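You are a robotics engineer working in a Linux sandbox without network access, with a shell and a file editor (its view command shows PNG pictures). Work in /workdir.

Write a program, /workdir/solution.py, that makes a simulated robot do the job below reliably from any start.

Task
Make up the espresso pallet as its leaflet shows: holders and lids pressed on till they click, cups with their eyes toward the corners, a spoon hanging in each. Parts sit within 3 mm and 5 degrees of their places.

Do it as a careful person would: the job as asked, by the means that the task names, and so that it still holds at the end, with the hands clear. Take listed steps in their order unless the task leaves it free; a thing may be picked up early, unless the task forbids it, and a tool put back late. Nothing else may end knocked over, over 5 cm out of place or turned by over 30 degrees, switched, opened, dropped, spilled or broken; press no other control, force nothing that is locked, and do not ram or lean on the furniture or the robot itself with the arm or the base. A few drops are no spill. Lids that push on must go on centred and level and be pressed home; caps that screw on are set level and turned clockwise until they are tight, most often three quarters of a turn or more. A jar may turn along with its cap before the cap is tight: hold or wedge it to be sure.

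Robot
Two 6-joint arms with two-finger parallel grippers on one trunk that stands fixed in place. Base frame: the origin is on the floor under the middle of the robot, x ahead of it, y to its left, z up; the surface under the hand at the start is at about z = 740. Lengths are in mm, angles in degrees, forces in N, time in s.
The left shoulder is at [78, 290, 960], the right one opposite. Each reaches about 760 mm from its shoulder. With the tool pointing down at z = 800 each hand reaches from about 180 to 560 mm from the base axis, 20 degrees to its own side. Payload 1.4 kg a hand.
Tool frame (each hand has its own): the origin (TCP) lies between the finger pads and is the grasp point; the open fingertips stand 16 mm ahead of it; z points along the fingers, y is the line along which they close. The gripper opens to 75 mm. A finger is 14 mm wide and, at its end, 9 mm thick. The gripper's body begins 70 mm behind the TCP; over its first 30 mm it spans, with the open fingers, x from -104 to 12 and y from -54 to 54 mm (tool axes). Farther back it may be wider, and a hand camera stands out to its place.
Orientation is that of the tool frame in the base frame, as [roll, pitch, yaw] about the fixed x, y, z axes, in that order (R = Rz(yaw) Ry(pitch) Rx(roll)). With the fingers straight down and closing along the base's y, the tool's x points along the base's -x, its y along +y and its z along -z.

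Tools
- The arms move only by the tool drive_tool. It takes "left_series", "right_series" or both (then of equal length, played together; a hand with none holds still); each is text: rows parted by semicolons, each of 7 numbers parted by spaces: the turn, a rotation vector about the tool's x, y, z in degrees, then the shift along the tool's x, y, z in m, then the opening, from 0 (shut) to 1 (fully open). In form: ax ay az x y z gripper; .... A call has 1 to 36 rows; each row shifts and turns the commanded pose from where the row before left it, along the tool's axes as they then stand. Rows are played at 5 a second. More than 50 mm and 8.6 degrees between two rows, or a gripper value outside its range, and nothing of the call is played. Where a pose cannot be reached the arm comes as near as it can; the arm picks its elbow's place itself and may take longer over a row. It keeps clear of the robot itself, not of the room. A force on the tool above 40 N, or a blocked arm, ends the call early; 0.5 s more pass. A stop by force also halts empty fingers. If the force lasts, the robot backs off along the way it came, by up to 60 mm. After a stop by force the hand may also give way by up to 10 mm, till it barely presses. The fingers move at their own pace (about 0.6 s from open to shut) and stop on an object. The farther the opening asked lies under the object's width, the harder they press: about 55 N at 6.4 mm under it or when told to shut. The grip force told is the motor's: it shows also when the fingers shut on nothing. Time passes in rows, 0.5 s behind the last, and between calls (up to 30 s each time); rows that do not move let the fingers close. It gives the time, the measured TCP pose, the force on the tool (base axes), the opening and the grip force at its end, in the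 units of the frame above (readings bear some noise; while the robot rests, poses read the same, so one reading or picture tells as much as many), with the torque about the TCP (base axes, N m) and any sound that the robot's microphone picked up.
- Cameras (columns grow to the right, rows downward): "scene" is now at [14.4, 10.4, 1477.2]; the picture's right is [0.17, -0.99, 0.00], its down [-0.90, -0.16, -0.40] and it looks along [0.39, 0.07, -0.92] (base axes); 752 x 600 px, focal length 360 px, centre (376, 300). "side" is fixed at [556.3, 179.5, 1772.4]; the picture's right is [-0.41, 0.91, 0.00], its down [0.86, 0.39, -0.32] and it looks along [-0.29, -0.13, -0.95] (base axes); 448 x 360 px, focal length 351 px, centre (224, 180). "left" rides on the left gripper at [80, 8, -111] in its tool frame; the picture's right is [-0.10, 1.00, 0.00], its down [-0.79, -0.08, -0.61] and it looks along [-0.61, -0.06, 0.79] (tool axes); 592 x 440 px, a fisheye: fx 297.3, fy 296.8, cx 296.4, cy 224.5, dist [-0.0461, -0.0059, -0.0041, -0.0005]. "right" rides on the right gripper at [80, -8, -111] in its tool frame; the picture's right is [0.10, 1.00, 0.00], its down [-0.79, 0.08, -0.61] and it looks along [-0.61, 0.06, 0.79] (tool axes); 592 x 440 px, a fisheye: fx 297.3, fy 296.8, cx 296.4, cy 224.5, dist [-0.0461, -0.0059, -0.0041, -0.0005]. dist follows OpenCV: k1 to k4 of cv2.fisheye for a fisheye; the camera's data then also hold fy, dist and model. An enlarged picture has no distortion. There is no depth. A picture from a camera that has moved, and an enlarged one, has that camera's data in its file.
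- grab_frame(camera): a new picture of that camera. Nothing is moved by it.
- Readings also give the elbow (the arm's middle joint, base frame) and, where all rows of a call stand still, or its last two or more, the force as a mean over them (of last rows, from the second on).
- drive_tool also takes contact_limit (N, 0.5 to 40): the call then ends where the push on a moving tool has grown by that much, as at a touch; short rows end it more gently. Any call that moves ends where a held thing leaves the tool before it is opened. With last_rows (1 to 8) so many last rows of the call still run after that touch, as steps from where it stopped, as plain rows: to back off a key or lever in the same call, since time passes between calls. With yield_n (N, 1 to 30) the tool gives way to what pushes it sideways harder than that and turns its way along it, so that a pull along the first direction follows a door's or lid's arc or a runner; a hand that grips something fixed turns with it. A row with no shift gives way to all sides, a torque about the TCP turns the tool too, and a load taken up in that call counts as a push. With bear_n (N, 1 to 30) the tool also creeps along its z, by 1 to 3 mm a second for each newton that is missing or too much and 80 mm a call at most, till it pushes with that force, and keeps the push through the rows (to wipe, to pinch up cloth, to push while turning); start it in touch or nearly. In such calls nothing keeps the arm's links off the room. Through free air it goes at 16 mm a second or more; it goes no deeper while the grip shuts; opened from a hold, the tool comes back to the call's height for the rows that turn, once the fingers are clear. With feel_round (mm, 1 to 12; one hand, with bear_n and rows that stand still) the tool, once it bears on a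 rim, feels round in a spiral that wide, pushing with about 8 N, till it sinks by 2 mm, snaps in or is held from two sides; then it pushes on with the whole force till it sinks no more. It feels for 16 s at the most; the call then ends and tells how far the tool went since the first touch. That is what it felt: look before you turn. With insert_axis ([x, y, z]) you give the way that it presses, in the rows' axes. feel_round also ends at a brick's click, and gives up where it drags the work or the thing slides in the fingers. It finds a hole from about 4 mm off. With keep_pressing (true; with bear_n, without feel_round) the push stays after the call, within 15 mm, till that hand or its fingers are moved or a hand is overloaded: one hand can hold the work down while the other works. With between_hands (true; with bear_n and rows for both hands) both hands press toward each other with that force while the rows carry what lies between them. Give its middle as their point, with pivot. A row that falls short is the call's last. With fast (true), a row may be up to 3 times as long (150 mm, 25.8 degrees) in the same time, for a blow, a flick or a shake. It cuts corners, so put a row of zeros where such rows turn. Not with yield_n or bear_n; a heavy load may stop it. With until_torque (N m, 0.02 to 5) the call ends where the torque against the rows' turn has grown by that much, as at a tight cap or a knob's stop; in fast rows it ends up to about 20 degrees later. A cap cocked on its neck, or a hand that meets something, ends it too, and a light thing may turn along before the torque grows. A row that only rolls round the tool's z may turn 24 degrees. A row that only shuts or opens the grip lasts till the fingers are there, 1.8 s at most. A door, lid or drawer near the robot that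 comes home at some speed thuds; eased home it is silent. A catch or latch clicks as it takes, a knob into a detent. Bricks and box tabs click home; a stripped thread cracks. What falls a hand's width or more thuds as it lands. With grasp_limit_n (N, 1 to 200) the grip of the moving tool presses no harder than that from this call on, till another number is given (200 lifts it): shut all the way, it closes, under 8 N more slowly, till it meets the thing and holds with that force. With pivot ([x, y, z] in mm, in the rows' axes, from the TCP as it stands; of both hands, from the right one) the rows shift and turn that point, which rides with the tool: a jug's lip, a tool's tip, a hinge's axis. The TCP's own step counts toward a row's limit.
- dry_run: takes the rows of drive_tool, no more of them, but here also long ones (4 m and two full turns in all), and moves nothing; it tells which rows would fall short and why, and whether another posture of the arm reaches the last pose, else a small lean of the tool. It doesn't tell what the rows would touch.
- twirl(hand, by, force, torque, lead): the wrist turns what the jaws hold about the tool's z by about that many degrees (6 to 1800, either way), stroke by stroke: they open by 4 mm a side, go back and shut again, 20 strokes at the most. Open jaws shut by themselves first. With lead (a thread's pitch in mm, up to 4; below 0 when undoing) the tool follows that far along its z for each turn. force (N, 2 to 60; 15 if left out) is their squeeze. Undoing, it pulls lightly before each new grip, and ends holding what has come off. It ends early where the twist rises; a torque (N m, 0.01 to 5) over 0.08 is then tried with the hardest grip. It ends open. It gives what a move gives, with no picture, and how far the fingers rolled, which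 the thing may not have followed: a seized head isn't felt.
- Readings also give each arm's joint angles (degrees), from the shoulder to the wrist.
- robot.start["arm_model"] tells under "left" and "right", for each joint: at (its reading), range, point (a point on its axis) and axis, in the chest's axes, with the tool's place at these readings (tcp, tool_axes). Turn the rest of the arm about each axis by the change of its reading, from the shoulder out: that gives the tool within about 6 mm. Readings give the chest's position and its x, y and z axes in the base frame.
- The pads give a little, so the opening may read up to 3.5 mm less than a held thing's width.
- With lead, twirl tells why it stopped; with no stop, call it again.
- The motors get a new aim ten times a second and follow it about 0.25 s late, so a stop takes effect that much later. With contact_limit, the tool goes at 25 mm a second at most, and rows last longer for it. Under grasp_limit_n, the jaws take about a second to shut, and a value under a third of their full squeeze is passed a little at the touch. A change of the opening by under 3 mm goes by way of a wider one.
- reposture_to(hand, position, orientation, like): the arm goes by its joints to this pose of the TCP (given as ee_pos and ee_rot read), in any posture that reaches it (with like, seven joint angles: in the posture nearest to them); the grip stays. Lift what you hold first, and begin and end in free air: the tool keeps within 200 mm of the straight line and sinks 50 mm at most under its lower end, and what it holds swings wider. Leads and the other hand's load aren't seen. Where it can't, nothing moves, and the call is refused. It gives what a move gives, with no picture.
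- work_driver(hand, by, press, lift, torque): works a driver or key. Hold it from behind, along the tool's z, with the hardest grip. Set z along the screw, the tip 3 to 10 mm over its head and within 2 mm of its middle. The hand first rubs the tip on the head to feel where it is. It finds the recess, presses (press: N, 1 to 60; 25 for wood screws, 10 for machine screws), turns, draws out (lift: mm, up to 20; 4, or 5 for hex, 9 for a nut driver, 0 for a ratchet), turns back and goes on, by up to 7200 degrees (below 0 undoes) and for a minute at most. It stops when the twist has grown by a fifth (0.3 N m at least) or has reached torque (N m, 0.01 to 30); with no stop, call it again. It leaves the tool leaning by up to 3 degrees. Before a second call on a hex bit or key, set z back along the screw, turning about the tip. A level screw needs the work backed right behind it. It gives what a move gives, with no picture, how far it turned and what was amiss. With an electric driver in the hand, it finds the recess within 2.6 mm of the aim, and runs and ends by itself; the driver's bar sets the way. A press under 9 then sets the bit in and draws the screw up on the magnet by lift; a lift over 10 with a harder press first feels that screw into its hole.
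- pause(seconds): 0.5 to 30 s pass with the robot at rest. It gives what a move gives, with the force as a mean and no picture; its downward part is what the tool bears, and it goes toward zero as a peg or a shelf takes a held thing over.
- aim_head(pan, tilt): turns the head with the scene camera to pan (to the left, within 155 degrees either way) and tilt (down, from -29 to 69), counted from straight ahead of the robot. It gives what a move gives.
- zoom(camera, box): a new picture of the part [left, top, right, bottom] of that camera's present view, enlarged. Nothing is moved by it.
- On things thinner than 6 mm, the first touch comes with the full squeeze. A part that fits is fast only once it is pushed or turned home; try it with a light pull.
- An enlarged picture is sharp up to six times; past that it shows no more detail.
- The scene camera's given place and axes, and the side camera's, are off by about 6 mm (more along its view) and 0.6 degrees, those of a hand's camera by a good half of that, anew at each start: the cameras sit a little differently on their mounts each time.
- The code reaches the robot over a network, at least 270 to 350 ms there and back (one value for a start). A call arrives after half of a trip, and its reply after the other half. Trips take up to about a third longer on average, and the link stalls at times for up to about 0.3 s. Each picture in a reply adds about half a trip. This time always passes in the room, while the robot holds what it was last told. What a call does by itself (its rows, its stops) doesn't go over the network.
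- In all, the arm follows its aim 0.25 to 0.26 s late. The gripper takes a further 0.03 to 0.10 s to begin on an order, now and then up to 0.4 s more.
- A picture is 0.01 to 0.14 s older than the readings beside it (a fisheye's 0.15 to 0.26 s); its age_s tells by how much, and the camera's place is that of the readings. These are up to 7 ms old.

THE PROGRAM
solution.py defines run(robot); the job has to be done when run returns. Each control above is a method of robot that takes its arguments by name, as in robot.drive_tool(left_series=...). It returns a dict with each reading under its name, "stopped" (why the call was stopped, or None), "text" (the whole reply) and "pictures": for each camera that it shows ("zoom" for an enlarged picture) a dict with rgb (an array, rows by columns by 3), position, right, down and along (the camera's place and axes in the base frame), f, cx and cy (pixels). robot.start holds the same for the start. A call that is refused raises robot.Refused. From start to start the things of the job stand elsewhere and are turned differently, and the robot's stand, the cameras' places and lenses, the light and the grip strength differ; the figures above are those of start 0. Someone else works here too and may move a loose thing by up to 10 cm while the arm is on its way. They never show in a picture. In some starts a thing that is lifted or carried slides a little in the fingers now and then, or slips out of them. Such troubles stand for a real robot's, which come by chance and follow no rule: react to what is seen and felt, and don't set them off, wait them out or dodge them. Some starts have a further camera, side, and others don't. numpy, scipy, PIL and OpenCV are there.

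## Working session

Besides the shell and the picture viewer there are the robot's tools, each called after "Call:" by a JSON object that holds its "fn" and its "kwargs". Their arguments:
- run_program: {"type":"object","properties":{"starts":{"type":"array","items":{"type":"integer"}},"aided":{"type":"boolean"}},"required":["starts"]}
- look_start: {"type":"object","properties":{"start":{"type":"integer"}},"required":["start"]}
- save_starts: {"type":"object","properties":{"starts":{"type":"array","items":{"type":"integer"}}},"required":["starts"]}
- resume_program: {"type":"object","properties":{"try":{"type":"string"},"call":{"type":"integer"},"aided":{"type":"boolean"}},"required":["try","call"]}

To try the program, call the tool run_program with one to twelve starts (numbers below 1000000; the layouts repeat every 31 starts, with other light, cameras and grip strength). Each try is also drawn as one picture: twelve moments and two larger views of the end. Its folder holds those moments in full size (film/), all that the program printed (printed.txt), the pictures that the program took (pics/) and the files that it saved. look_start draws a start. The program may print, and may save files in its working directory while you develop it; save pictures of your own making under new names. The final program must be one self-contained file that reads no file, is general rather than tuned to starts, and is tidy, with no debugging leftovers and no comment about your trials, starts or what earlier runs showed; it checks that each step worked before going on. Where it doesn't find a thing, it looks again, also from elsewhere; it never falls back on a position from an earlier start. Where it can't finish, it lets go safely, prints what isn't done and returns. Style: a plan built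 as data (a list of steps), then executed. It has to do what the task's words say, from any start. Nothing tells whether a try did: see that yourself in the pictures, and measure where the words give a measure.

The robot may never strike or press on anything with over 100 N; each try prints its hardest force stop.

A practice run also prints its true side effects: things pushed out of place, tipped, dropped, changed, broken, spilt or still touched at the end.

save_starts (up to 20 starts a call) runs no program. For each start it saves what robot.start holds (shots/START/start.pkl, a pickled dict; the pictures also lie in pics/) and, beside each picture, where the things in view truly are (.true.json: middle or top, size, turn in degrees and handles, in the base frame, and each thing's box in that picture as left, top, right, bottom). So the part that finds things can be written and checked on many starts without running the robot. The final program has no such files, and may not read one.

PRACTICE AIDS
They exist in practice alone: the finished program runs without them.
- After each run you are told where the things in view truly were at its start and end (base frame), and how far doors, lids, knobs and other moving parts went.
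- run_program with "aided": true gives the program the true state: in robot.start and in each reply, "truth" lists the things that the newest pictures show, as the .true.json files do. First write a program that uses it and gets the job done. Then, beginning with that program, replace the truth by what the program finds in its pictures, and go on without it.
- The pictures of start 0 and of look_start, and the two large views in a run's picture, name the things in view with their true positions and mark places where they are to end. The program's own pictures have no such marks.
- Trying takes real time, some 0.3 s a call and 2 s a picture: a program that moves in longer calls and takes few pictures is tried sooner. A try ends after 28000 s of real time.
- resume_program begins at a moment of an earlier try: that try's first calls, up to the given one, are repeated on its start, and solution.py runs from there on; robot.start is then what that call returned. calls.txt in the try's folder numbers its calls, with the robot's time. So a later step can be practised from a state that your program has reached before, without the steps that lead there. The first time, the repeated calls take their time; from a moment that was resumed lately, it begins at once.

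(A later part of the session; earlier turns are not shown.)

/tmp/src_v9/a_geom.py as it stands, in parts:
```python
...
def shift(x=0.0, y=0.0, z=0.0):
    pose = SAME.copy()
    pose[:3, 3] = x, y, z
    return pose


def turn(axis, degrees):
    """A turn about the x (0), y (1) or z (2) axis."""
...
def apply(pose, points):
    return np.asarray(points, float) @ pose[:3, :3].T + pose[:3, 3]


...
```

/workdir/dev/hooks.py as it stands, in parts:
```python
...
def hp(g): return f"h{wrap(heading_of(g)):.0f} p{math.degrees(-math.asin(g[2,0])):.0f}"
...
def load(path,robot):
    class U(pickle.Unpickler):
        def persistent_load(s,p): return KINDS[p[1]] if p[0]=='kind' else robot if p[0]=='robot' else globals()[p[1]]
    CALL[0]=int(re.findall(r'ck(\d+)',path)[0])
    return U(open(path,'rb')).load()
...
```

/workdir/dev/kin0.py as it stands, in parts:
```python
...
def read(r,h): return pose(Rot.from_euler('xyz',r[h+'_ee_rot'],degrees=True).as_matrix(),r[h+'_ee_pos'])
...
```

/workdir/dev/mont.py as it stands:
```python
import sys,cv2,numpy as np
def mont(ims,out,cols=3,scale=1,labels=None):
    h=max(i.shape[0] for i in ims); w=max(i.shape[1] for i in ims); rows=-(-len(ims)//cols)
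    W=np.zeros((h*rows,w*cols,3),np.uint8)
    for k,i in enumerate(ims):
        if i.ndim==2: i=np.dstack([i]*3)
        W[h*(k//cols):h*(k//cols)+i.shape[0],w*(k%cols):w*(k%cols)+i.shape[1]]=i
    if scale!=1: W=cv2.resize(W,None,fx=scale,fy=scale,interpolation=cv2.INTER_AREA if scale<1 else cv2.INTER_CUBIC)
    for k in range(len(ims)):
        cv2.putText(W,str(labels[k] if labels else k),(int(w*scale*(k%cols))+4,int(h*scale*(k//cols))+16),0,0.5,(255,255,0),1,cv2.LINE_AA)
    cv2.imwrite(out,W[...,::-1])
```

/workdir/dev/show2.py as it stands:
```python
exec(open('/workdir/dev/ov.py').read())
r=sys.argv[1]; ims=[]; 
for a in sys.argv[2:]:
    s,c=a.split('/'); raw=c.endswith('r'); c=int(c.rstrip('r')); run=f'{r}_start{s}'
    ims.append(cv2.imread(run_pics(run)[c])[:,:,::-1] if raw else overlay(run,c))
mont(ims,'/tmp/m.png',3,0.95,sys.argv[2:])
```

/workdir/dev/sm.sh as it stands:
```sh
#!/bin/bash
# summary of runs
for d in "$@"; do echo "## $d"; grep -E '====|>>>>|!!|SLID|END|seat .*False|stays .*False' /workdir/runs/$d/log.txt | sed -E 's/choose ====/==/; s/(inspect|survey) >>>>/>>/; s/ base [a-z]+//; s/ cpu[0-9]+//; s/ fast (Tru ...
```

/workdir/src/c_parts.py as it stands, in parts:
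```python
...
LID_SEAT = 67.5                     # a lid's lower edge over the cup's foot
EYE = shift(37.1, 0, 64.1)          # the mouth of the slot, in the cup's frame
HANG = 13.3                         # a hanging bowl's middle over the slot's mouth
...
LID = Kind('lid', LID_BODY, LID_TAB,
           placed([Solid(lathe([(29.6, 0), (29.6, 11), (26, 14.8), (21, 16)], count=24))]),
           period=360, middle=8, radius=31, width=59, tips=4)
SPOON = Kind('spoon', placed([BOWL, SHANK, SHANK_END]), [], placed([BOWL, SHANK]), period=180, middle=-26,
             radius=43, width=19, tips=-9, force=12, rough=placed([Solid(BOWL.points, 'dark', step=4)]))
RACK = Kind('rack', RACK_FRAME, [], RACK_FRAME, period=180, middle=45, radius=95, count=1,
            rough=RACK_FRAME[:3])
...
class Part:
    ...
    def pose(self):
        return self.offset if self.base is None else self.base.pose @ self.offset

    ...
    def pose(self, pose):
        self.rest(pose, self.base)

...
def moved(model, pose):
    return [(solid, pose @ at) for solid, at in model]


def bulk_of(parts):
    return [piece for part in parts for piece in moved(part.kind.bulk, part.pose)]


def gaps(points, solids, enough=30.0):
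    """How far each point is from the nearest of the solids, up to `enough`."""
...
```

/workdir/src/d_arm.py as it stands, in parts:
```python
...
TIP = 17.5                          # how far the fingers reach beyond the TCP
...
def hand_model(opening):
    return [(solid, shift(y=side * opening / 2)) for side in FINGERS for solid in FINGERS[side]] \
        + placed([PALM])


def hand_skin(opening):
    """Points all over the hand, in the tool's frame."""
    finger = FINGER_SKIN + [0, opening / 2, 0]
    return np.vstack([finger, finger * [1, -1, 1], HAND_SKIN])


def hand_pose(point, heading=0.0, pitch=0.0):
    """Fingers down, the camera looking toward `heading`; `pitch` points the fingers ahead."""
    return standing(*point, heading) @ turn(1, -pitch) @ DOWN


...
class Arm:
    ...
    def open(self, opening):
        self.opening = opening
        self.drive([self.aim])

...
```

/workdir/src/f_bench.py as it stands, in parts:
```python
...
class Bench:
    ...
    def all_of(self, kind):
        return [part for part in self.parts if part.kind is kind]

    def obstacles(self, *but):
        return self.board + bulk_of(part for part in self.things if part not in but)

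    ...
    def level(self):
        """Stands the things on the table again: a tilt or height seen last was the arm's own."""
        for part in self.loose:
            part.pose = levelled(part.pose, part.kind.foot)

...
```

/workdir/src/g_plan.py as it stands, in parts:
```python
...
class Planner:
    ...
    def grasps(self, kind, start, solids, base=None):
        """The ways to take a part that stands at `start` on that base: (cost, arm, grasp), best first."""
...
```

```bash
cd /workdir; bash dev/sm.sh 024_start14 024_start15 024_start12 | grep -vE '>> (holder|lid)' | sed 's/truth.*\] \[\]//; s/ \[\] to/ to/; s/\[\] cup \[\]//' | grep -vE '>> cup|SLID|FAULT the spoon.*tilted' | cut -c1-130
```

```text
## 024_start14
[259] == move left cup [367.7 304.7] h-15 p24 -> [500.9 14.5 772. ] H-60 drop 0 cost 6.9 t540.6 
[329] == move left cup [427.6 248.2] h-165 p-8 -> [519. 96.1 772. ] H-120 drop 0 cost 6.1 t683.7 
[421] == move left lid [651.7 118.7] h-165 p45 -> [436.8 117. 839.5] H-165 drop 0 cost 11.1 t845.0 
[468] == move right lid [678.1 15.6] h165 p49 -> [501.5 13.3 839.5] H165 drop 0 cost 15.3 t928.8 
[489] !!  lid at corner 2: the cup is not as it was.
[552] == move left lid [723.2 352.2] h165 p45 -> [425. 275. 740.] H-75 base None drop 0 cost 8.1 t1098.3 
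[621] == move right spoon [634.9 -218.3] h0 p45 -> [554.2 117.2 848.4] H0 drop 15 cost 44.1 t1235.3 
[692] >> spoon [0.4 0.1 -0.1 0.8 1.3 0. ] az45 c2  0.95/38
[692] == move left spoon [553.3 117.2] h0 p38 -> [522.1 -18.6 850. ] H0 drop 8 cost 82.0 t1338.4 
[758] >> spoon [-0.9 -0.4 -0. 0.6 -3.2 0.3] az-45 c2  0.64/27
[758] == move right spoon [636.2 -180.7] h0 p31 -> [385.3 16.8 850.2] H180 drop 15 cost 7.4 t1436.0 
[826] >> spoon [-1.9 0.6 -0.2 -0.6 -3.7 1.5] az49 c2  0.80/32
[826] == move left spoon [382.3 13.5] h0 p8 -> [413.3 150.6 850.4] H180 drop 15 cost 8.0 t1527.6 
[894] >> spoon [-2.2 -0.1 -0.4 0.4 -6.6 -0. ] az41 c2  0.88/35
[894] == move right spoon [635.3 -142.8] h0 p45 -> [551.2 118.3 848.2] H-0 drop 22 cost 44.5 t1632.1 
[961] >> spoon [-2.4 -0.6 1.4 -4.6 -7.1 -0.2] az47 c2  0.91/41
[961] == move right spoon [632. -102.2] h0 p38 -> [384.5 9.6 851.5] H180 drop 15 cost 7.5 t1730.8 
[1028] >> spoon [-0.4 -0.1 -0.6 -4. -2. -0. ] az47 c2  0.77/30
[1031] >> FAULT the cup at corner 2 is turned by 2.7 degrees 
[1059] >> spoon [-0.7 -0.7 -0.1 1.1 -1.3 -0.2] az-48 c2  0.63/26
[1068] >> spoon [-2.4 0. -0.4 0.7 -7. -0.6] az44 c2  0.92/36
[1068] == straddle left spoon [413.5 152.6] h-90 p8 -> [414.8 150.6 849.4] H-90 drop 0 cost 3.4 t1920.7 
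[1090] straighten >>>> ax0 n22 from [7. 0.7] to [0.5 -0.2]  
[1094] >> spoon [0.3 -0.4 0.3 0.8 0.3 -0.1] az42 c2  0.93/39
[1101] >> spoon [-2. 1. 0.1 -5.4 -6.5 -0.7] az47 c2  0.90/38
[1101] == straddle left spoon [551.2 117.2] h-90 p31 -> [553.5 117.3 850.1] H-90 drop 0 cost 4.5 t1982.8 
[1116] straighten >>>> ax0 n15 from [-6.4 5.4] to [1.1 2.6]  
[1120] >> spoon [0.8 0.9 -0. -5.3 2.7 -0. ] az45 c2  0.97/38
[1120] == straddle left spoon [553.3 118.2] h-90 p45 -> [553.1 117. 850.3] H-90 drop 0 cost 4.7 t2016.1 
[1144] straighten >>>> ax0 n24 from [2.7 5.3] to [2.5 6.4]  
[1148] >> spoon [0.9 0.2 0.4 -4.5 2.2 -4.9] az59 c2  0.79/30
[1148] == straddle left spoon [552.6 115.1] h-90 p31 -> [551.9 114.5 850.2] H-90 drop 0 cost 4.8 t2060.8 
[1161] straighten >>>> ax0 n13 from [2.4 4.4] to [1.4 9.1]  
[1165] >> spoon [0.9 0.3 0.3 -4.8 2.2 -4.6] az59 c2  0.76/29
[1172] >> spoon [-1.7 0.5 -0. -4.8 -4.4 3.3] az-49 c2  0.77/30
[1172] == straddle left spoon [383.6 13.6] h90 p16 -> [385.3 14.1 849.4] H90 drop 0 cost 3.5 t2109.6 
[1193] straighten >>>> ax0 n21 from [4.5 -4.7] to [-0.8 -3.8]  
[1197] >> spoon [0.9 1.2 0.4 -5.4 2.2 0.5] az-47 c2  0.90/38
[1197] == straddle right spoon [384.1 14.4] h-180 p16 -> [384.1 12.9 849.1] H180 drop 0 cost 1.7 t2149.9 
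[1227] straighten >>>> ax1 n30 from [-2.1 -5.4] to [-3. 2.8]  
[1231] >> spoon [1. -0.9 0.2 3. 3.3 -2.7] az46 c2  0.88/36
[1231] == straddle right spoon [383.6 11.9] h-90 p8 -> [382.2 12.1 849.3] H-90 drop 0 cost 3.6 t2209.3 
[1250] straighten >>>> ax0 n19 from [-3.2 3. ] to [0.3 2.7]  
[1254] >> spoon [-1.1 -0.2 -0.1 1.3 -1.8 -1. ] az48 c2  0.93/38
[1264] >> spoon [0.5 0.2 -0.1 0.2 -0.1 0.7] az-40 c2  0.86/36
[1272] >> spoon [0.1 -0.5 0.5 1.9 -1.1 0.9] az42 c2  1.00/41
[1279] >> spoon [0.6 0.9 0.2 -5.2 2. -0.6] az47 c2  0.95/37
[1279] == None 
[1279] == straddle left spoon [553.8 119.3] h-90 p45 -> [553.7 118.3 849.5] H-90 drop 0 cost 5.0 t2318.5 
[1295] straighten >>>> ax0 n16 from [2.1 5.2] to [1.9 2.6]  
[1299] >> spoon [1.1 0.8 -0.1 -5. 3.9 -0.5] az43 c2  1.00/39
[1299] == straddle left spoon [553.5 118. ] h-90 p31 -> [553. 116.7 849.2] H-90 drop 0 cost 5.1 t2353.6 
[1326] straighten >>>> ax0 n27 from [3.9 5. ] to [-0.6 3.5]  
[1330] >> spoon [0.5 0.9 -0. -4.8 1.2 0.1] az43 c2  0.95/37
[1330] == None 
[1338] >> spoon [-1. -0.3 -0.5 0.9 -1.5 1.3] az-51 c2  0.95/38
[1346] >> spoon [0.4 0.6 0.1 -0.4 -0.8 1.1] az-49 c2  0.52/22
[1355] >> spoon [0.1 -0.4 0.3 0.3 -0.5 -0.1] az43 c2  0.95/39
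[1358] >>>> JOB DONE [] 2892 []
[1361] !! The pallet is made up.
[1362] END t 2498.7 cpu 586.147595309
## 024_start15
[393] == move left lid [631.1 165.1] h30 p31 -> [444.8 164.7 839.5] H30 drop 0 cost 10.1 t832.2 
[435] == move left lid [578.1 81.3] h105 p31 -> [454.8 80.2 839.5] H105 drop 0 cost 6.7 t919.7 
[473] == move right spoon [607.2 -142.9] h0 p31 -> [344.9 40.5 849.5] H180 drop 15 cost 7.1 t991.0 
[535] >> spoon [-2.3 0.7 -0.9 -4.1 -7.3 -1.3] az49 c2  0.92/35
[535] == move left spoon [339.6 40.8] h0 p16 -> [479.8 56.5 849.2] H0 drop 8 cost 12.6 t1090.6 
[599] >> spoon [0.1 -0.3 0.1 1.5 0. -0.7] az-52 c2  1.00/46
[599] == move left spoon [591.4 -29.4] h0 p49 -> [328.5 181.1 850. ] H180 drop 15 cost 9.4 t1195.4 
[670] >> spoon [-1.8 -0.3 -0.2 2.3 -4.4 0. ] az43 c2  0.92/36
[670] == move right spoon [602.9 -109.2] h0 p31 -> [344.4 40.5 850.1] H180 drop 15 cost 7.3 t1301.3 
[745] >> spoon [-2.1 -0.3 -0.5 1.7 -6.3 -0.3] az48 c2  0.87/33
[745] == move left spoon [339.4 40.6] h0 p-0 -> [466.9 193.2 849.5] H-180 drop 8 cost 7.9 t1411.3 
[773] stays cup False 0.19/13
[776] !!  spoon at corner 1: the spoon does not come out of the cup.
[780] == move left spoon [343.5 41.8] h-180 p-0 -> [468.5 193.9 849.5] H-180 drop 8 cost 9.8 t1481.8 
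[847] >> spoon [0.6 0.1 -0.2 -0.2 -0. 0.4] az40 c2  1.00/40
[847] == move right spoon [596.5 -68. ] h0 p38 -> [340.8 41.5 850.8] H-180 drop 15 cost 7.4 t1580.0 
[918] >> spoon [-2.2 -0.3 -0.6 1.4 -5.4 -2. ] az47 c2  0.84/31
[926] >> spoon [-0.2 -0.3 0. 0.8 -1.2 -1.3] az-45 c2  0.94/44
[937] >> spoon [-2.4 -0.4 -0.3 2. -7.4 0.2] az43 c2  0.92/36
[937] == straddle left spoon [328.3 182.1] h-90 p8 -> [330.4 180.8 849.4] H-90 drop 0 cost 3.2 t1727.1 
[956] straighten >>>> ax0 n19 from [7.4 2. ] to [0.3 2.2]  
[961] >> spoon [-0.1 -0.5 0.3 2. -0. 0.4] az42 c2  0.95/40
[968] >> spoon [0.2 0.1 -0.1 -0.3 -0.5 0.4] az44 c2  1.00/40
[972] >> FAULT the cup at corner 4 is turned by 3.2 degrees 
[998] >> spoon [-2.4 -0.2 -0.7 0.9 -6.9 -0.2] az-47 c2  0.92/36
[998] == straddle left spoon [340.5 39. ] h90 p8 -> [342. 40.9 849.4] H90 drop 0 cost 3.0 t1848.3 
[1022] straighten >>>> ax0 n24 from [6.9 0.8] to [-1.3 3.4]  
[1026] >> spoon [0.6 0.1 -0.1 0.6 2.7 0.3] az-45 c2  0.95/40
[1036] >> spoon [-0.4 -0.3 -0. 1. -1.4 -0.9] az-53 c2  0.98/44
[1046] >> spoon [0.3 -0.3 0.1 1.4 0.8 1.4] az42 c2  0.93/39
[1055] >> spoon [0.3 0.1 0.1 -0.4 -0.7 0.4] az43 c2  0.95/40
[1060] >>>> JOB DONE [] 2374 []
[1064] !! The pallet is made up.
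[1065] END t 2006.1 cpu 439.722556541
## 024_start12
[416] == move left lid [560.9 26.9] h-150 p31 -> [438.7 123.2 839.5] H-150 drop 0 cost 7.3 t890.5 
[456] == move right spoon [553.3 -202.7] h0 p16 -> [323.4 16.8 849.4] H180 drop 15 cost 6.3 t966.2 
[515] >> spoon [-1.9 0.5 -0.4 -3. -5.8 0.2] az48 c2  0.90/35
[515] == move left spoon [321.2 17. ] h0 p16 -> [460.3 15.6 848.8] H-0 drop 8 cost 12.4 t1059.3 
[582] >> spoon [-0.3 -0.2 -0.1 0.4 -1.6 1.3] az-44 c2  1.00/42
[582] == move left spoon [539. -92.3] h0 p53 -> [325.2 155.4 849.7] H180 drop 15 cost 9.9 t1167.7 
[651] >> spoon [-0.8 0. -0. 0.4 -1.8 0.1] az43 c2  0.97/39
[651] == move right spoon [551.2 -168.9] h0 p16 -> [324. 14.3 850. ] H-180 drop 15 cost 6.4 t1273.8 
[715] >> spoon [-1.9 -0. -0.4 -1.1 -4.9 0.4] az48 c2  0.87/34
[715] == move left spoon [320.7 16. ] h0 p-0 -> [463. 154.3 849.6] H180 drop 8 cost 7.8 t1371.2 
[785] >> spoon [-0.6 0.4 -0.3 -3. -2.4 -1.7] az42 c2  0.95/38
[785] == move right spoon [544.4 -129.8] h0 p24 -> [322.6 14.2 850.2] H-180 drop 15 cost 6.5 t1479.6 
[851] >> spoon [-1.1 -0.1 -0.2 0.7 -2.5 0.9] az49 c2  0.95/38
[858] >> spoon [-1.2 -0.4 0.1 0.6 -3.8 -0.6] az-41 c2  0.95/41
[858] == straddle right spoon [457.2 17.2] h90 p16 -> [458.3 16.6 850. ] H90 drop 0 cost 3.8 t1591.2 
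[872] straighten >>>> ax0 n14 from [-3.8 -0.6] to [-1.1 2. ]  
[876] >> spoon [-0.4 -0.7 -0.1 0.3 -1.2 -1.5] az-43 c2  1.00/42
[884] >> spoon [-1.9 -0.2 -0.3 0.6 -6.1 -0.3] az47 c2  0.90/35
[884] == straddle left spoon [322.9 156.9] h-90 p8 -> [324.4 155.7 849.4] H-90 drop 0 cost 3.2 t1649.1 
[909] straighten >>>> ax0 n25 from [6.1 0.6] to [0.3 9.3]  
[913] >> spoon [1. -0.5 0. 0.9 2.7 -1.3] az42 c2  0.95/40
[920] >> spoon [-0.7 -0. -0.1 -1.8 -3.4 -1.1] az42 c2  0.97/39
[920] == straddle left spoon [463.6 153.3] h-90 p8 -> [463.1 152.8 849.4] H-90 drop 0 cost 3.3 t1713.5 
[938] straighten >>>> ax0 n18 from [3.4 -1.8] to [4.2 9.3]  
[942] >> spoon [-0.6 -0.9 -0.5 -0.4 -3.9 0.3] az43 c2  1.00/39
[942] == straddle left spoon [462.8 155.6] h-90 p8 -> [463.1 154.5 849.7] H-90 drop 0 cost 3.6 t1751.4 
[956] straighten >>>> ax0 n14 from [3.9 -0.4] to [4.5 -0.2]  
[960] >> spoon [0.6 -0.3 0.1 -0.1 2. -1.2] az43 c2  1.00/42
[968] >> spoon [-1.3 -0.1 -0.3 0.6 -3.1 2.9] az-44 c2  0.98/40
[975] >> spoon [-0.3 -0.3 0. 0.3 -0.4 1.3] az-42 c2  0.95/39
[983] >> spoon [0.8 -0.4 0.3 1. 2.4 -2.4] az47 c2  0.93/38
[986] >>>> JOB DONE [] 2223 []
[989] !! The pallet is made up.
[990] END t 1882.8 cpu 415.675038066
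```

```bash
cd /workdir; awk -F'[][]' '$2>=745 && $2<=776' runs/024_start15/log.txt | grep -v 'refit plate\|sight_spoon' | cut -c1-170; echo;  awk -F'[][]' '$2>=1272 && $2<=1302' runs/024_start13/log.txt | grep -v 'refit plate\|sight_spoon' | cut -c1-170; echo; awk -F'[][]' '$2>=911 && $2<=945' runs/023_start96/log.txt | grep -v 'refit plate\|sight_spoon' | cut -c1-170; python3 dev/show2.py 024 15/769 15/771 15/773r 13/1295 13/1297 13/1299r
```

```text
[745] refit spoon True [338.9 40.9 850.7] y49.8 t7.0 d[-1.1 -1.9 -0.5 -0.3] 0.84/72 0.64/58 0.85/71
[745] survey >>>> spoon [-2.1 -0.3 -0.5 1.7 -6.3 -0.3] az48 c2 truth [] [] 0.87/33
[745] choose ==== move left spoon [339.4 40.6] h0 p-0 -> [466.9 193.2 849.5] H-180 base cup drop 8 cost 7.9 t1411.3 cpu308 
[749] refit cup True [366.1 69.4 773.3] y-130.1 t1.2 d[-0. -0.2 0. -0.3] 0.69/69 0.89/41 0.66/183
[750] refit spoon True [339.8 40.2 850.2] y49.8 t6.6 d[0. -0. 0. 0.2] 0.97/63 0.97/63
[754] refit cup False [366. 68.7 772.3] y-129.9 t0.8 d[0. 0. 0. -0.] 0.47/22
[755] refit spoon True [339.3 40. 849.3] y49.8 t6.4 d[-1. 1. 0. -0.2] 0.92/67 0.96/70
[757] settle n2 miss [0.3 -1. 1.6 -0.2 0.1 0.1] 
[759] refit cup False [366.4 70.1 771.9] y-129.9 t0.7 d[0. 0. 0. 0.] 0.29/11
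[760] refit spoon True [340.4 39.9 848.3] y49.7 t7.3 d[0.8 -1. -0.2 -0. ] 0.95/72 0.93/70
[763] refit cup False [366.3 69.7 771.4] y-129.8 t0.7 d[0. 0. 0. 0.] 0.31/12
[764] refit spoon True [340.7 38.9 847.7] y49.6 t7.9 d[0.2 -0.1 -0. -0.1] 0.89/67 0.91/68
[765]  drive  F [0.2, -0.2, 8.3] z 856.6 w 28.3  
[767] refit cup False [367. 71. 770.2] y-129.6 t1.4 d[0. 0. 0. -0.] 0.22/10
[768] refit spoon True [341.4 38.8 845.9] y49.7 t9.1 d[0.1 -0.1 -0.1 -0.1] 0.74/54 0.86/63
[769]  drive  F [-1.1, 0.3, 12.2] z 855.4 w 28.3  
[770]  drive {'grasp_limit_n': 12} F [-4.0, 0.7, 10.7] z 855.3 w 18.6  ['heard: pop']
[771] sight_load spoon True w18.6 t13.3 d[1.1 -0.7 0.7 -7.7 0.3 1. ] SLID 0.95/55 0.61/36 0.64/36 0.91/53
[773] stays cup False 0.19/13
[774]  drive {'contact_limit': 20} F [1.4, -2.6, 8.3] z 862.2 w 18.3  ['heard: snap']
[775]  drive  F [-0.1, -0.5, 7.9] z 862.4 w 25.3  
[776] !! Trouble with the spoon at corner 1: the spoon does not come out of the cup.

[1272] refit cup True [341.5 56.9 774.7] y-137.9 t0.8 d[1.1 2.3 0. -0.6] 0.99/91 0.85/79 0.81/224
[1272] survey >>>> cup [0.3 -0.5 0.5 0.2 -0.3 -0.2] az-47 c2 truth [] [] 0.81/224
[1272] #### checkpoint 43 the spoon at corner 4
[1272] choose ==== None 
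[1272] choose ==== move left spoon [322.1 171.4] h0 p8 -> [313.9 32. 849.4] H-180 base cup drop 8 cost 7.8 t2393.6 cpu509 
[1275] refit cup True [347.8 144.9 773.1] y130.7 t0.4 d[-0.1 -0.1 0.1 -0.5] 0.82/83 0.96/54 0.75/209
[1276] refit spoon True [324.2 173.4 850.4] y-49.6 t2.5 d[0.1 0.2 0. 0. ] 0.95/76 0.94/75
[1280] refit cup False [347.6 144.9 773. ] y130.7 t0.5 d[0. 0. 0. 0.] 0.47/20
[1281] refit spoon True [324. 173.5 850. ] y-49.5 t2.6 d[-0.1 0.1 -0.3 0. ] 0.90/78 0.93/81
[1285] refit cup False [347. 144. 772.2] y130.3 t0.8 d[0. 0. 0. 0.] 0.33/13
[1286] refit spoon True [323.9 173.1 849.1] y-49.8 t2.8 d[0. -0.1 -0.1 0.2] 0.92/83 0.91/82
[1287]  drive  F [0.2, -0.1, 10.4] z 857.3 w 28.2  
[1289] refit cup False [347.4 144.3 771.7] y130.4 t1.0 d[0. 0. 0. -0.] 0.21/8
[1290] refit spoon True [324.3 173.7 848.3] y-49.5 t2.7 d[0.1 0. -0.2 0.2] 0.83/73 0.91/80
[1291]  drive  F [-0.6, 0.2, 14.8] z 856.8 w 28.2  
[1293] refit cup False [347.4 144.3 771.3] y130.3 t1.2 d[0. 0. 0. -0.] 0.25/10
[1294] refit spoon True [324.3 174. 847.6] y-49.5 t2.8 d[-0. 0.1 -0.2 0.2] 0.60/54 0.63/56
[1295]  drive  F [-0.7, 0.1, 17.5] z 856.1 w 28.2  ['heard: pop']
[1296]  drive {'grasp_limit_n': 12} F [-0.2, 1.0, 16.1] z 856.5 w 18.6  
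[1297] sight_load spoon True w18.6 t12.9 d[1.6 -0.4 0.8 9.9 1.3 -1.4] SLID 0.48/32 0.38/25 0.15/10 0.74/52
[1299] stays cup False 0.24/19
[1300]  drive {'contact_limit': 20} F [2.7, -1.2, 5.1] z 860.1 w 18.3  ['heard: snap']
[1302] !! Trouble with the spoon at corner 4: the spoon does not come out of the cup.

[911]  dry left hand would fall short: row 7, 8, 9 (row 7: the arm would meet the other arm; short by
[911] choose ==== move left spoon [248.2 43.2] h0 p-0 -> [386.8 186.8 849.2] H0 base cup drop 22 cost 10.6 t1788.7 cpu395 
[916] refit cup True [277.1 67.4 774.8] y-133.8 t0.5 d[-0.1 -0.3 0. -0.4] 0.75/76 0.77/36 0.65/177
[917] refit spoon True [249.9 39.1 851.8] y45.8 t7.1 d[0.7 -0.8 -0.1 -0.2] 0.52/35 0.60/41
[920] settle n2 miss [1.5 1.6 -0.4 -0. -0.1 0. ] 
[922] refit cup True [276.7 67. 774.6] y-133.9 t0.4 d[-0.3 0. 0.1 -0. ] 0.64/44 0.76/38 0.59/143
[923] refit spoon True [249.2 39.2 851.6] y45.8 t7.4 d[-0.6 0.5 -0.1 -0.1] 0.75/55 0.82/60
[928] refit cup True [275.8 66.4 773.9] y-134.0 t0.5 d[-0.1 -0.1 0.1 0. ] 0.54/27 0.92/45 0.52/115
[929] refit spoon True [247.6 38.5 850.5] y45.8 t8.4 d[-0.1 0.4 0.1 0.1] 0.89/68 0.95/72
[930]  drive  F [-0.4, -0.1, 6.9] z 859.5 w 28.2  
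[932] refit cup False [276.6 66.8 774.4] y-133.9 t0.2 d[0. 0. 0. -0.] 0.44/19
[933] refit spoon True [248.7 39.1 851. ] y45.9 t7.5 d[-0.3 -0.1 -0.4 -0. ] 0.62/50 0.63/51
[934]  drive  F [-3.0, 2.7, 8.6] z 859.3 w 28.2  
[936] refit cup False [277.3 67.9 774.1] y-133.6 t0.1 d[0. 0. 0. 0.] 0.42/18
[937] refit spoon True [249.5 40.2 850.9] y46.0 t7.5 d[-0. 0.2 0.2 -0.1] 0.61/49 0.61/49
[938]  drive  F [-3.9, 2.0, 9.1] z 859.3 w 28.2  
[939]  drive {'grasp_limit_n': 12} F [-3.9, 2.8, 9.5] z 859.3 w 18.0  
[940] sight_load spoon True w18.0 t12.2 d[0.1 -0.1 0.2 6.7 0.7 -0.7] SLID 0.84/46 0.37/19 0.26/14 0.96/52
[942] stays cup False 0.28/20
[943]  drive {'contact_limit': 20} F [1.0, -0.2, 7.4] z 863.9 w 18.0  
[944]  drive  F [-0.1, -0.6, 7.1] z 863.4 w 25.0  
[945] !! Trouble with the spoon at corner 1: the spoon does not come out of the cup.Traceback (most recent call last):
  File "/workdir/dev/show2.py", line 5, in <module>
    ims.append(cv2.imread(run_pics(run)[c])[:,:,::-1] if raw else overlay(run,c))
                                                                  ~~~~~~~^^^^^^^
  File "<string>", line 15, in overlay
  File "<string>", line 13, in pic_of
KeyError: 769
```

View /tmp/m.png

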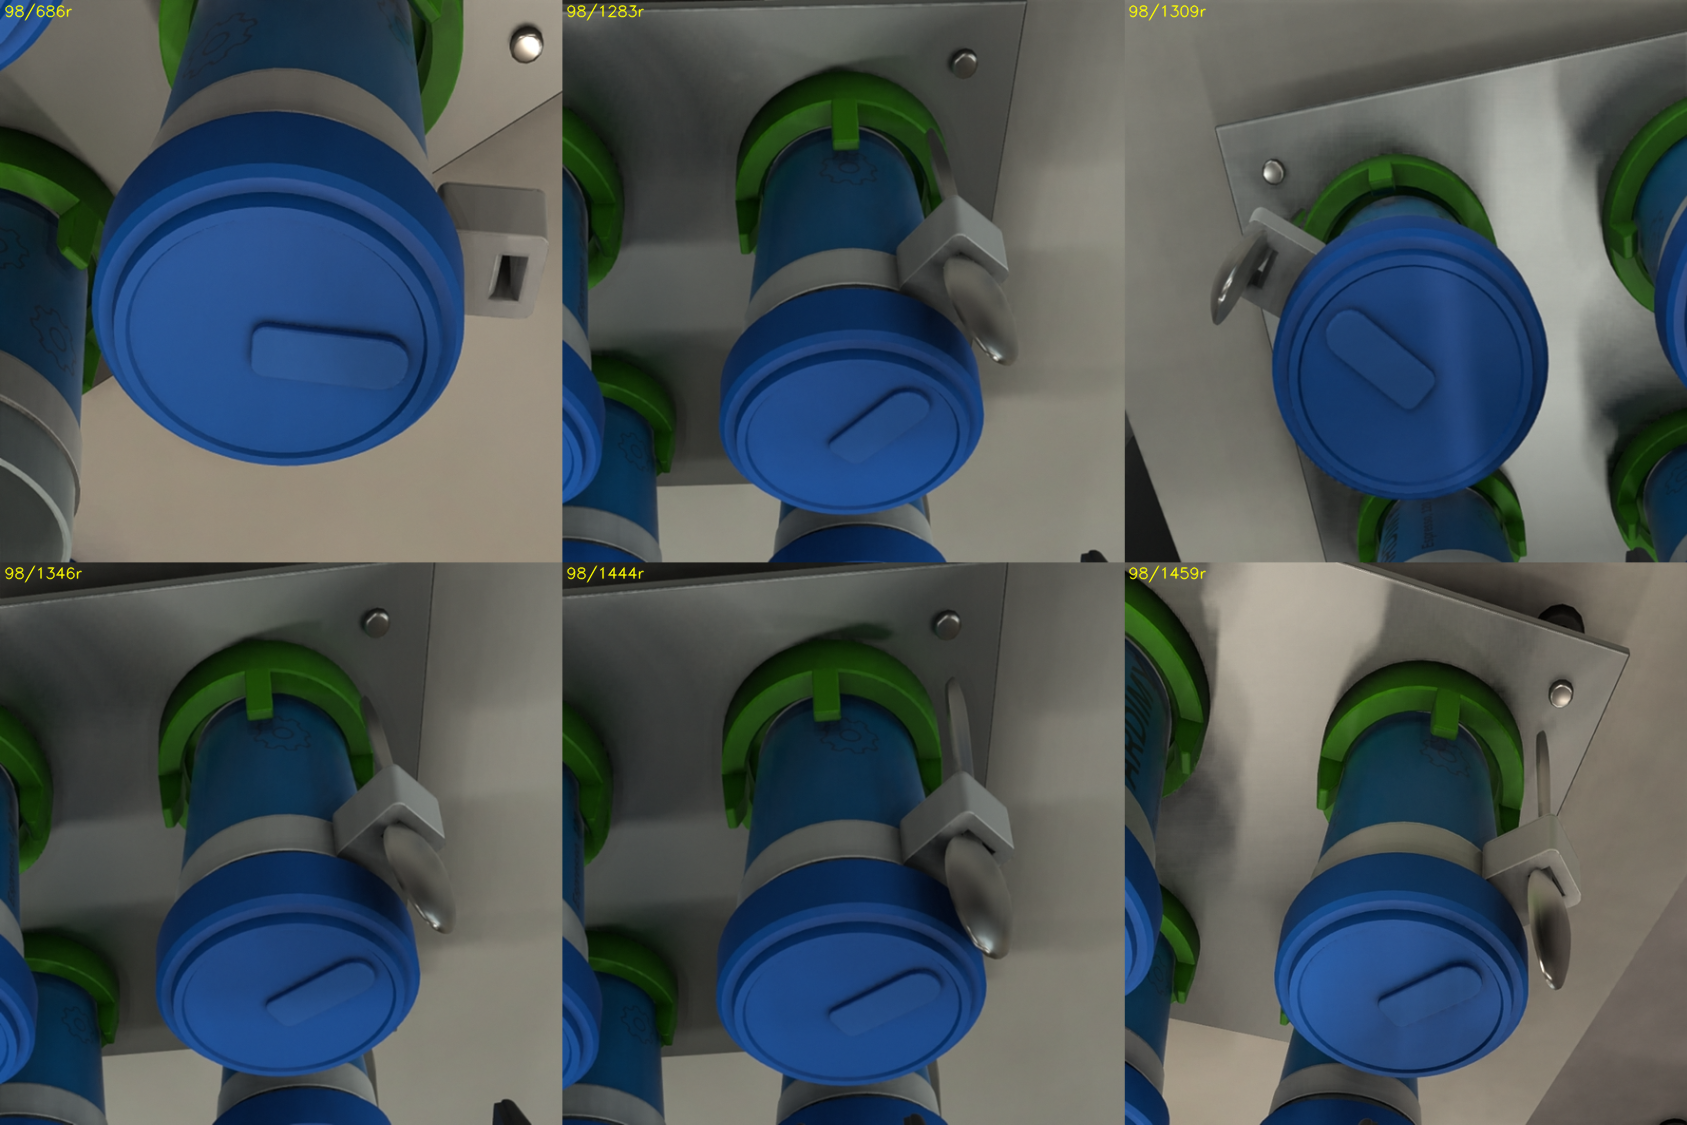

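```bash
cd /workdir; export OMP_NUM_THREADS=1 OPENBLAS_NUM_THREADS=1; cat > dev/t_ck.py <<'E'
exec(open('/workdir/dev/lib.py').read())
import os; os.makedirs('/tmp/mock',exist_ok=True); os.chdir('/tmp/mock')
exec(open('/workdir/dev/hooks.py').read())
def ck(run,c):
    J=load(f'/workdir/runs/{run}/ck{c}.pkl',None)
    for a in J.arms: a.reaches=lambda t:True
    J.bench.level(); return J
E
cat > /tmp/t.py <<'E'
exec(open('/workdir/dev/t_ck.py').read())
P=builtins.print
lid=moved(LID.bulk,shift(z=LID_SEAT))
for tips in (-9,-6.5):
  for pitch in (0,8,16,24):
    row=[]
    for lean in (-2,0,6.5):
        for aside in (0,2,-2):
            sp=EYE@turn(1,lean)@shift(z=HANG)
            tool=sp@hand_pose((0,0,0),180,pitch)@shift(aside,0,-TIP-tips)
            true=np.vstack([apply(tool@at,np.vstack([s.points[:4]*(1-u)+s.points[4:8]*u for u in np.linspace(0,1,9)])) for s,at in hand_model(28)[:-1]])
            row.append('%.1f/%.1f/%.1f'%(gaps(apply(tool,hand_skin(28)),lid).min(),gaps(apply(tool,hand_skin(19)),lid).min(),gaps(true,lid).min()))
    P(tips,pitch,' | '.join(' '.join(row[i:i+3]) for i in (0,3,6)))
for c in (458,589,708,768):
    J=ck('024_start13',c); B=J.bench; Pn=J.planner
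    for sp in B.all_of(SPOON):
        if sp.base.kind is RACK:
            g=Pn.grasps(SPOON,sp.pose,B.obstacles(sp),sp.base)
            g0=Pn.grasps(SPOON,sp.pose,B.board+bulk_of([sp.base]),sp.base)
            P(c,sp.pose[:2,3].round(),[(a.name[0],hp(x),round(k,1)) for k,a,x in g[:40:3]][:5],'free:',[(a.name[0],hp(x),round(k,1)) for k,a,x in g0[::3]][:5])
E
timeout 200 python3 /tmp/t.py
```

```text
-9 0 -1.1/-1.1/-1.1 -1.0/-1.0/0.4 -1.2/-1.2/-2.4 | -0.1/-0.1/-0.5 -0.1/-0.1/1.1 -0.1/-0.1/-1.8 | 2.5/2.4/1.5 2.6/2.2/2.7 2.5/0.8/0.1
-9 8 2.3/0.8/0.1 2.1/2.1/1.4 0.7/-1.0/-1.4 | 2.7/1.0/0.6 3.0/2.8/2.0 0.9/-0.8/-0.8 | 3.3/1.6/2.2 5.1/3.4/3.9 1.5/-0.2/1.2
-9 16 1.6/-0.2/0.9 3.4/1.6/2.1 -0.2/-1.9/-0.6 | 1.8/0.1/1.5 3.6/1.8/2.6 0.0/-1.7/-0.1 | 2.5/0.8/3.1 4.2/2.5/4.2 0.8/-0.9/1.7
-9 24 0.7/-1.0/1.3 2.5/0.7/2.8 -1.0/-2.7/0.2 | 1.0/-0.7/1.8 2.7/1.0/3.4 -0.7/-2.4/0.7 | 1.9/0.2/3.4 3.5/1.8/5.0 0.3/-1.4/2.1
-6.5 0 1.4/1.4/0.4 1.5/1.5/1.9 1.3/-0.2/-1.0 | 2.4/2.1/1.0 2.4/2.4/2.4 2.0/0.2/-0.3 | 4.6/2.9/3.0 5.1/4.7/4.2 2.7/1.0/1.6
-6.5 8 2.8/1.1/1.6 4.6/2.9/2.8 1.0/-0.8/-0.0 | 3.0/1.3/2.0 4.9/3.2/3.4 1.2/-0.5/0.6 | 3.9/2.2/3.6 5.7/4.0/5.2 2.1/0.4/2.6
-6.5 16 2.1/0.4/2.2 3.9/2.2/3.6 0.3/-1.4/0.9 | 2.4/0.7/2.8 4.2/2.5/4.1 0.6/-1.1/1.4 | 3.4/1.7/4.6 5.1/3.4/5.7 1.7/-0.0/2.9
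-6.5 24 1.6/-0.1/2.8 3.3/1.6/4.0 -0.1/-1.8/1.5 | 1.9/0.2/3.3 3.6/1.9/4.5 0.2/-1.5/2.1 | 3.1/1.3/4.9 4.6/2.9/6.2 1.5/-0.3/3.7
458 [ 597. -107.] [('r', 'h0 p31', np.float64(5.0)), ('r', 'h0 p49', np.float64(5.6)), ('r', 'h0 p38', np.float64(6.6)), ('r', 'h0 p53', np.float64(7.2))] free: [('r', 'h0 p31', np.float64(5.0)), ('r', 'h0 p49', np.float64(5.6)), ('r', 'h0 p38', np.float64(6.6)), ('r', 'h0 p53', np.float64(7.2))]
458 [598. -69.] [('r', 'h0 p38', np.float64(5.2)), ('r', 'h0 p53', np.float64(5.8)), ('r', 'h0 p45', np.float64(6.9)), ('l', 'h0 p53', np.float64(8.1))] free: [('r', 'h0 p38', np.float64(5.2)), ('r', 'h0 p53', np.float64(5.8)), ('r', 'h0 p45', np.float64(6.9)), ('l', 'h0 p53', np.float64(8.1))]
458 [599. -31.] [('r', 'h0 p45', np.float64(5.6)), ('r', 'h0 p53', np.float64(5.9)), ('l', 'h0 p45', np.float64(6.5)), ('r', 'h0 p53', np.float64(7.3)), ('l', 'h0 p53', np.float64(7.5))] free: [('r', 'h0 p45', np.float64(5.6)), ('r', 'h0 p53', np.float64(5.9)), ('l', 'h0 p45', np.float64(6.5)), ('r', 'h0 p53', np.float64(7.3)), ('l', 'h0 p53', np.float64(7.5))]
458 [600.   7.] [] free: [('l', 'h0 p45', np.float64(5.7)), ('r', 'h0 p49', np.float64(5.9)), ('l', 'h0 p45', np.float64(7.1)), ('l', 'h0 p53', np.float64(7.3)), ('l', 'h0 p38', np.float64(8.3))]
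589 [599. -69.] [('r', 'h0 p38', np.float64(5.3)), ('r', 'h0 p53', np.float64(5.8)), ('r', 'h0 p45', np.float64(6.9)), ('l', 'h0 p53', np.float64(8.1))] free: [('r', 'h0 p38', np.float64(5.3)), ('r', 'h0 p53', np.float64(5.8)), ('r', 'h0 p45', np.float64(6.9)), ('l', 'h0 p53', np.float64(8.1))]
589 [600. -31.] [('r', 'h0 p45', np.float64(5.6)), ('r', 'h0 p38', np.float64(5.9)), ('l', 'h0 p45', np.float64(6.7)), ('r', 'h0 p53', np.float64(7.3)), ('r', 'h0 p38', np.float64(7.6))] free: [('r', 'h0 p45', np.float64(5.6)), ('r', 'h0 p38', np.float64(5.9)), ('l', 'h0 p45', np.float64(6.7)), ('r', 'h0 p53', np.float64(7.3)), ('r', 'h0 p38', np.float64(7.6))]
589 [602.   6.] [] free: [('l', 'h0 p45', np.float64(5.7)), ('r', 'h0 p49', np.float64(5.9)), ('l', 'h0 p45', np.float64(7.1)), ('r', 'h0 p49', np.float64(7.3))]
708 [600. -30.] [('r', 'h0 p45', np.float64(5.6)), ('l', 'h0 p49', np.float64(6.0)), ('l', 'h0 p45', np.float64(6.5)), ('r', 'h0 p53', np.float64(7.3)), ('r', 'h0 p38', np.float64(7.7))] free: [('r', 'h0 p45', np.float64(5.6)), ('l', 'h0 p49', np.float64(6.0)), ('l', 'h0 p45', np.float64(6.5)), ('r', 'h0 p53', np.float64(7.3)), ('r', 'h0 p38', np.float64(7.7))]
708 [602.   8.] [] free: [('l', 'h0 p45', np.float64(5.7)), ('r', 'h0 p49', np.float64(5.9)), ('l', 'h0 p45', np.float64(7.1)), ('r', 'h0 p49', np.float64(7.4)), ('l', 'h0 p38', np.float64(8.5))]
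768 [600.   3.] [] free: [('l', 'h0 p45', np.float64(5.7)), ('l', 'h0 p53', np.float64(5.9)), ('l', 'h0 p45', np.float64(7.2)), ('l', 'h0 p53', np.float64(7.3))]
```

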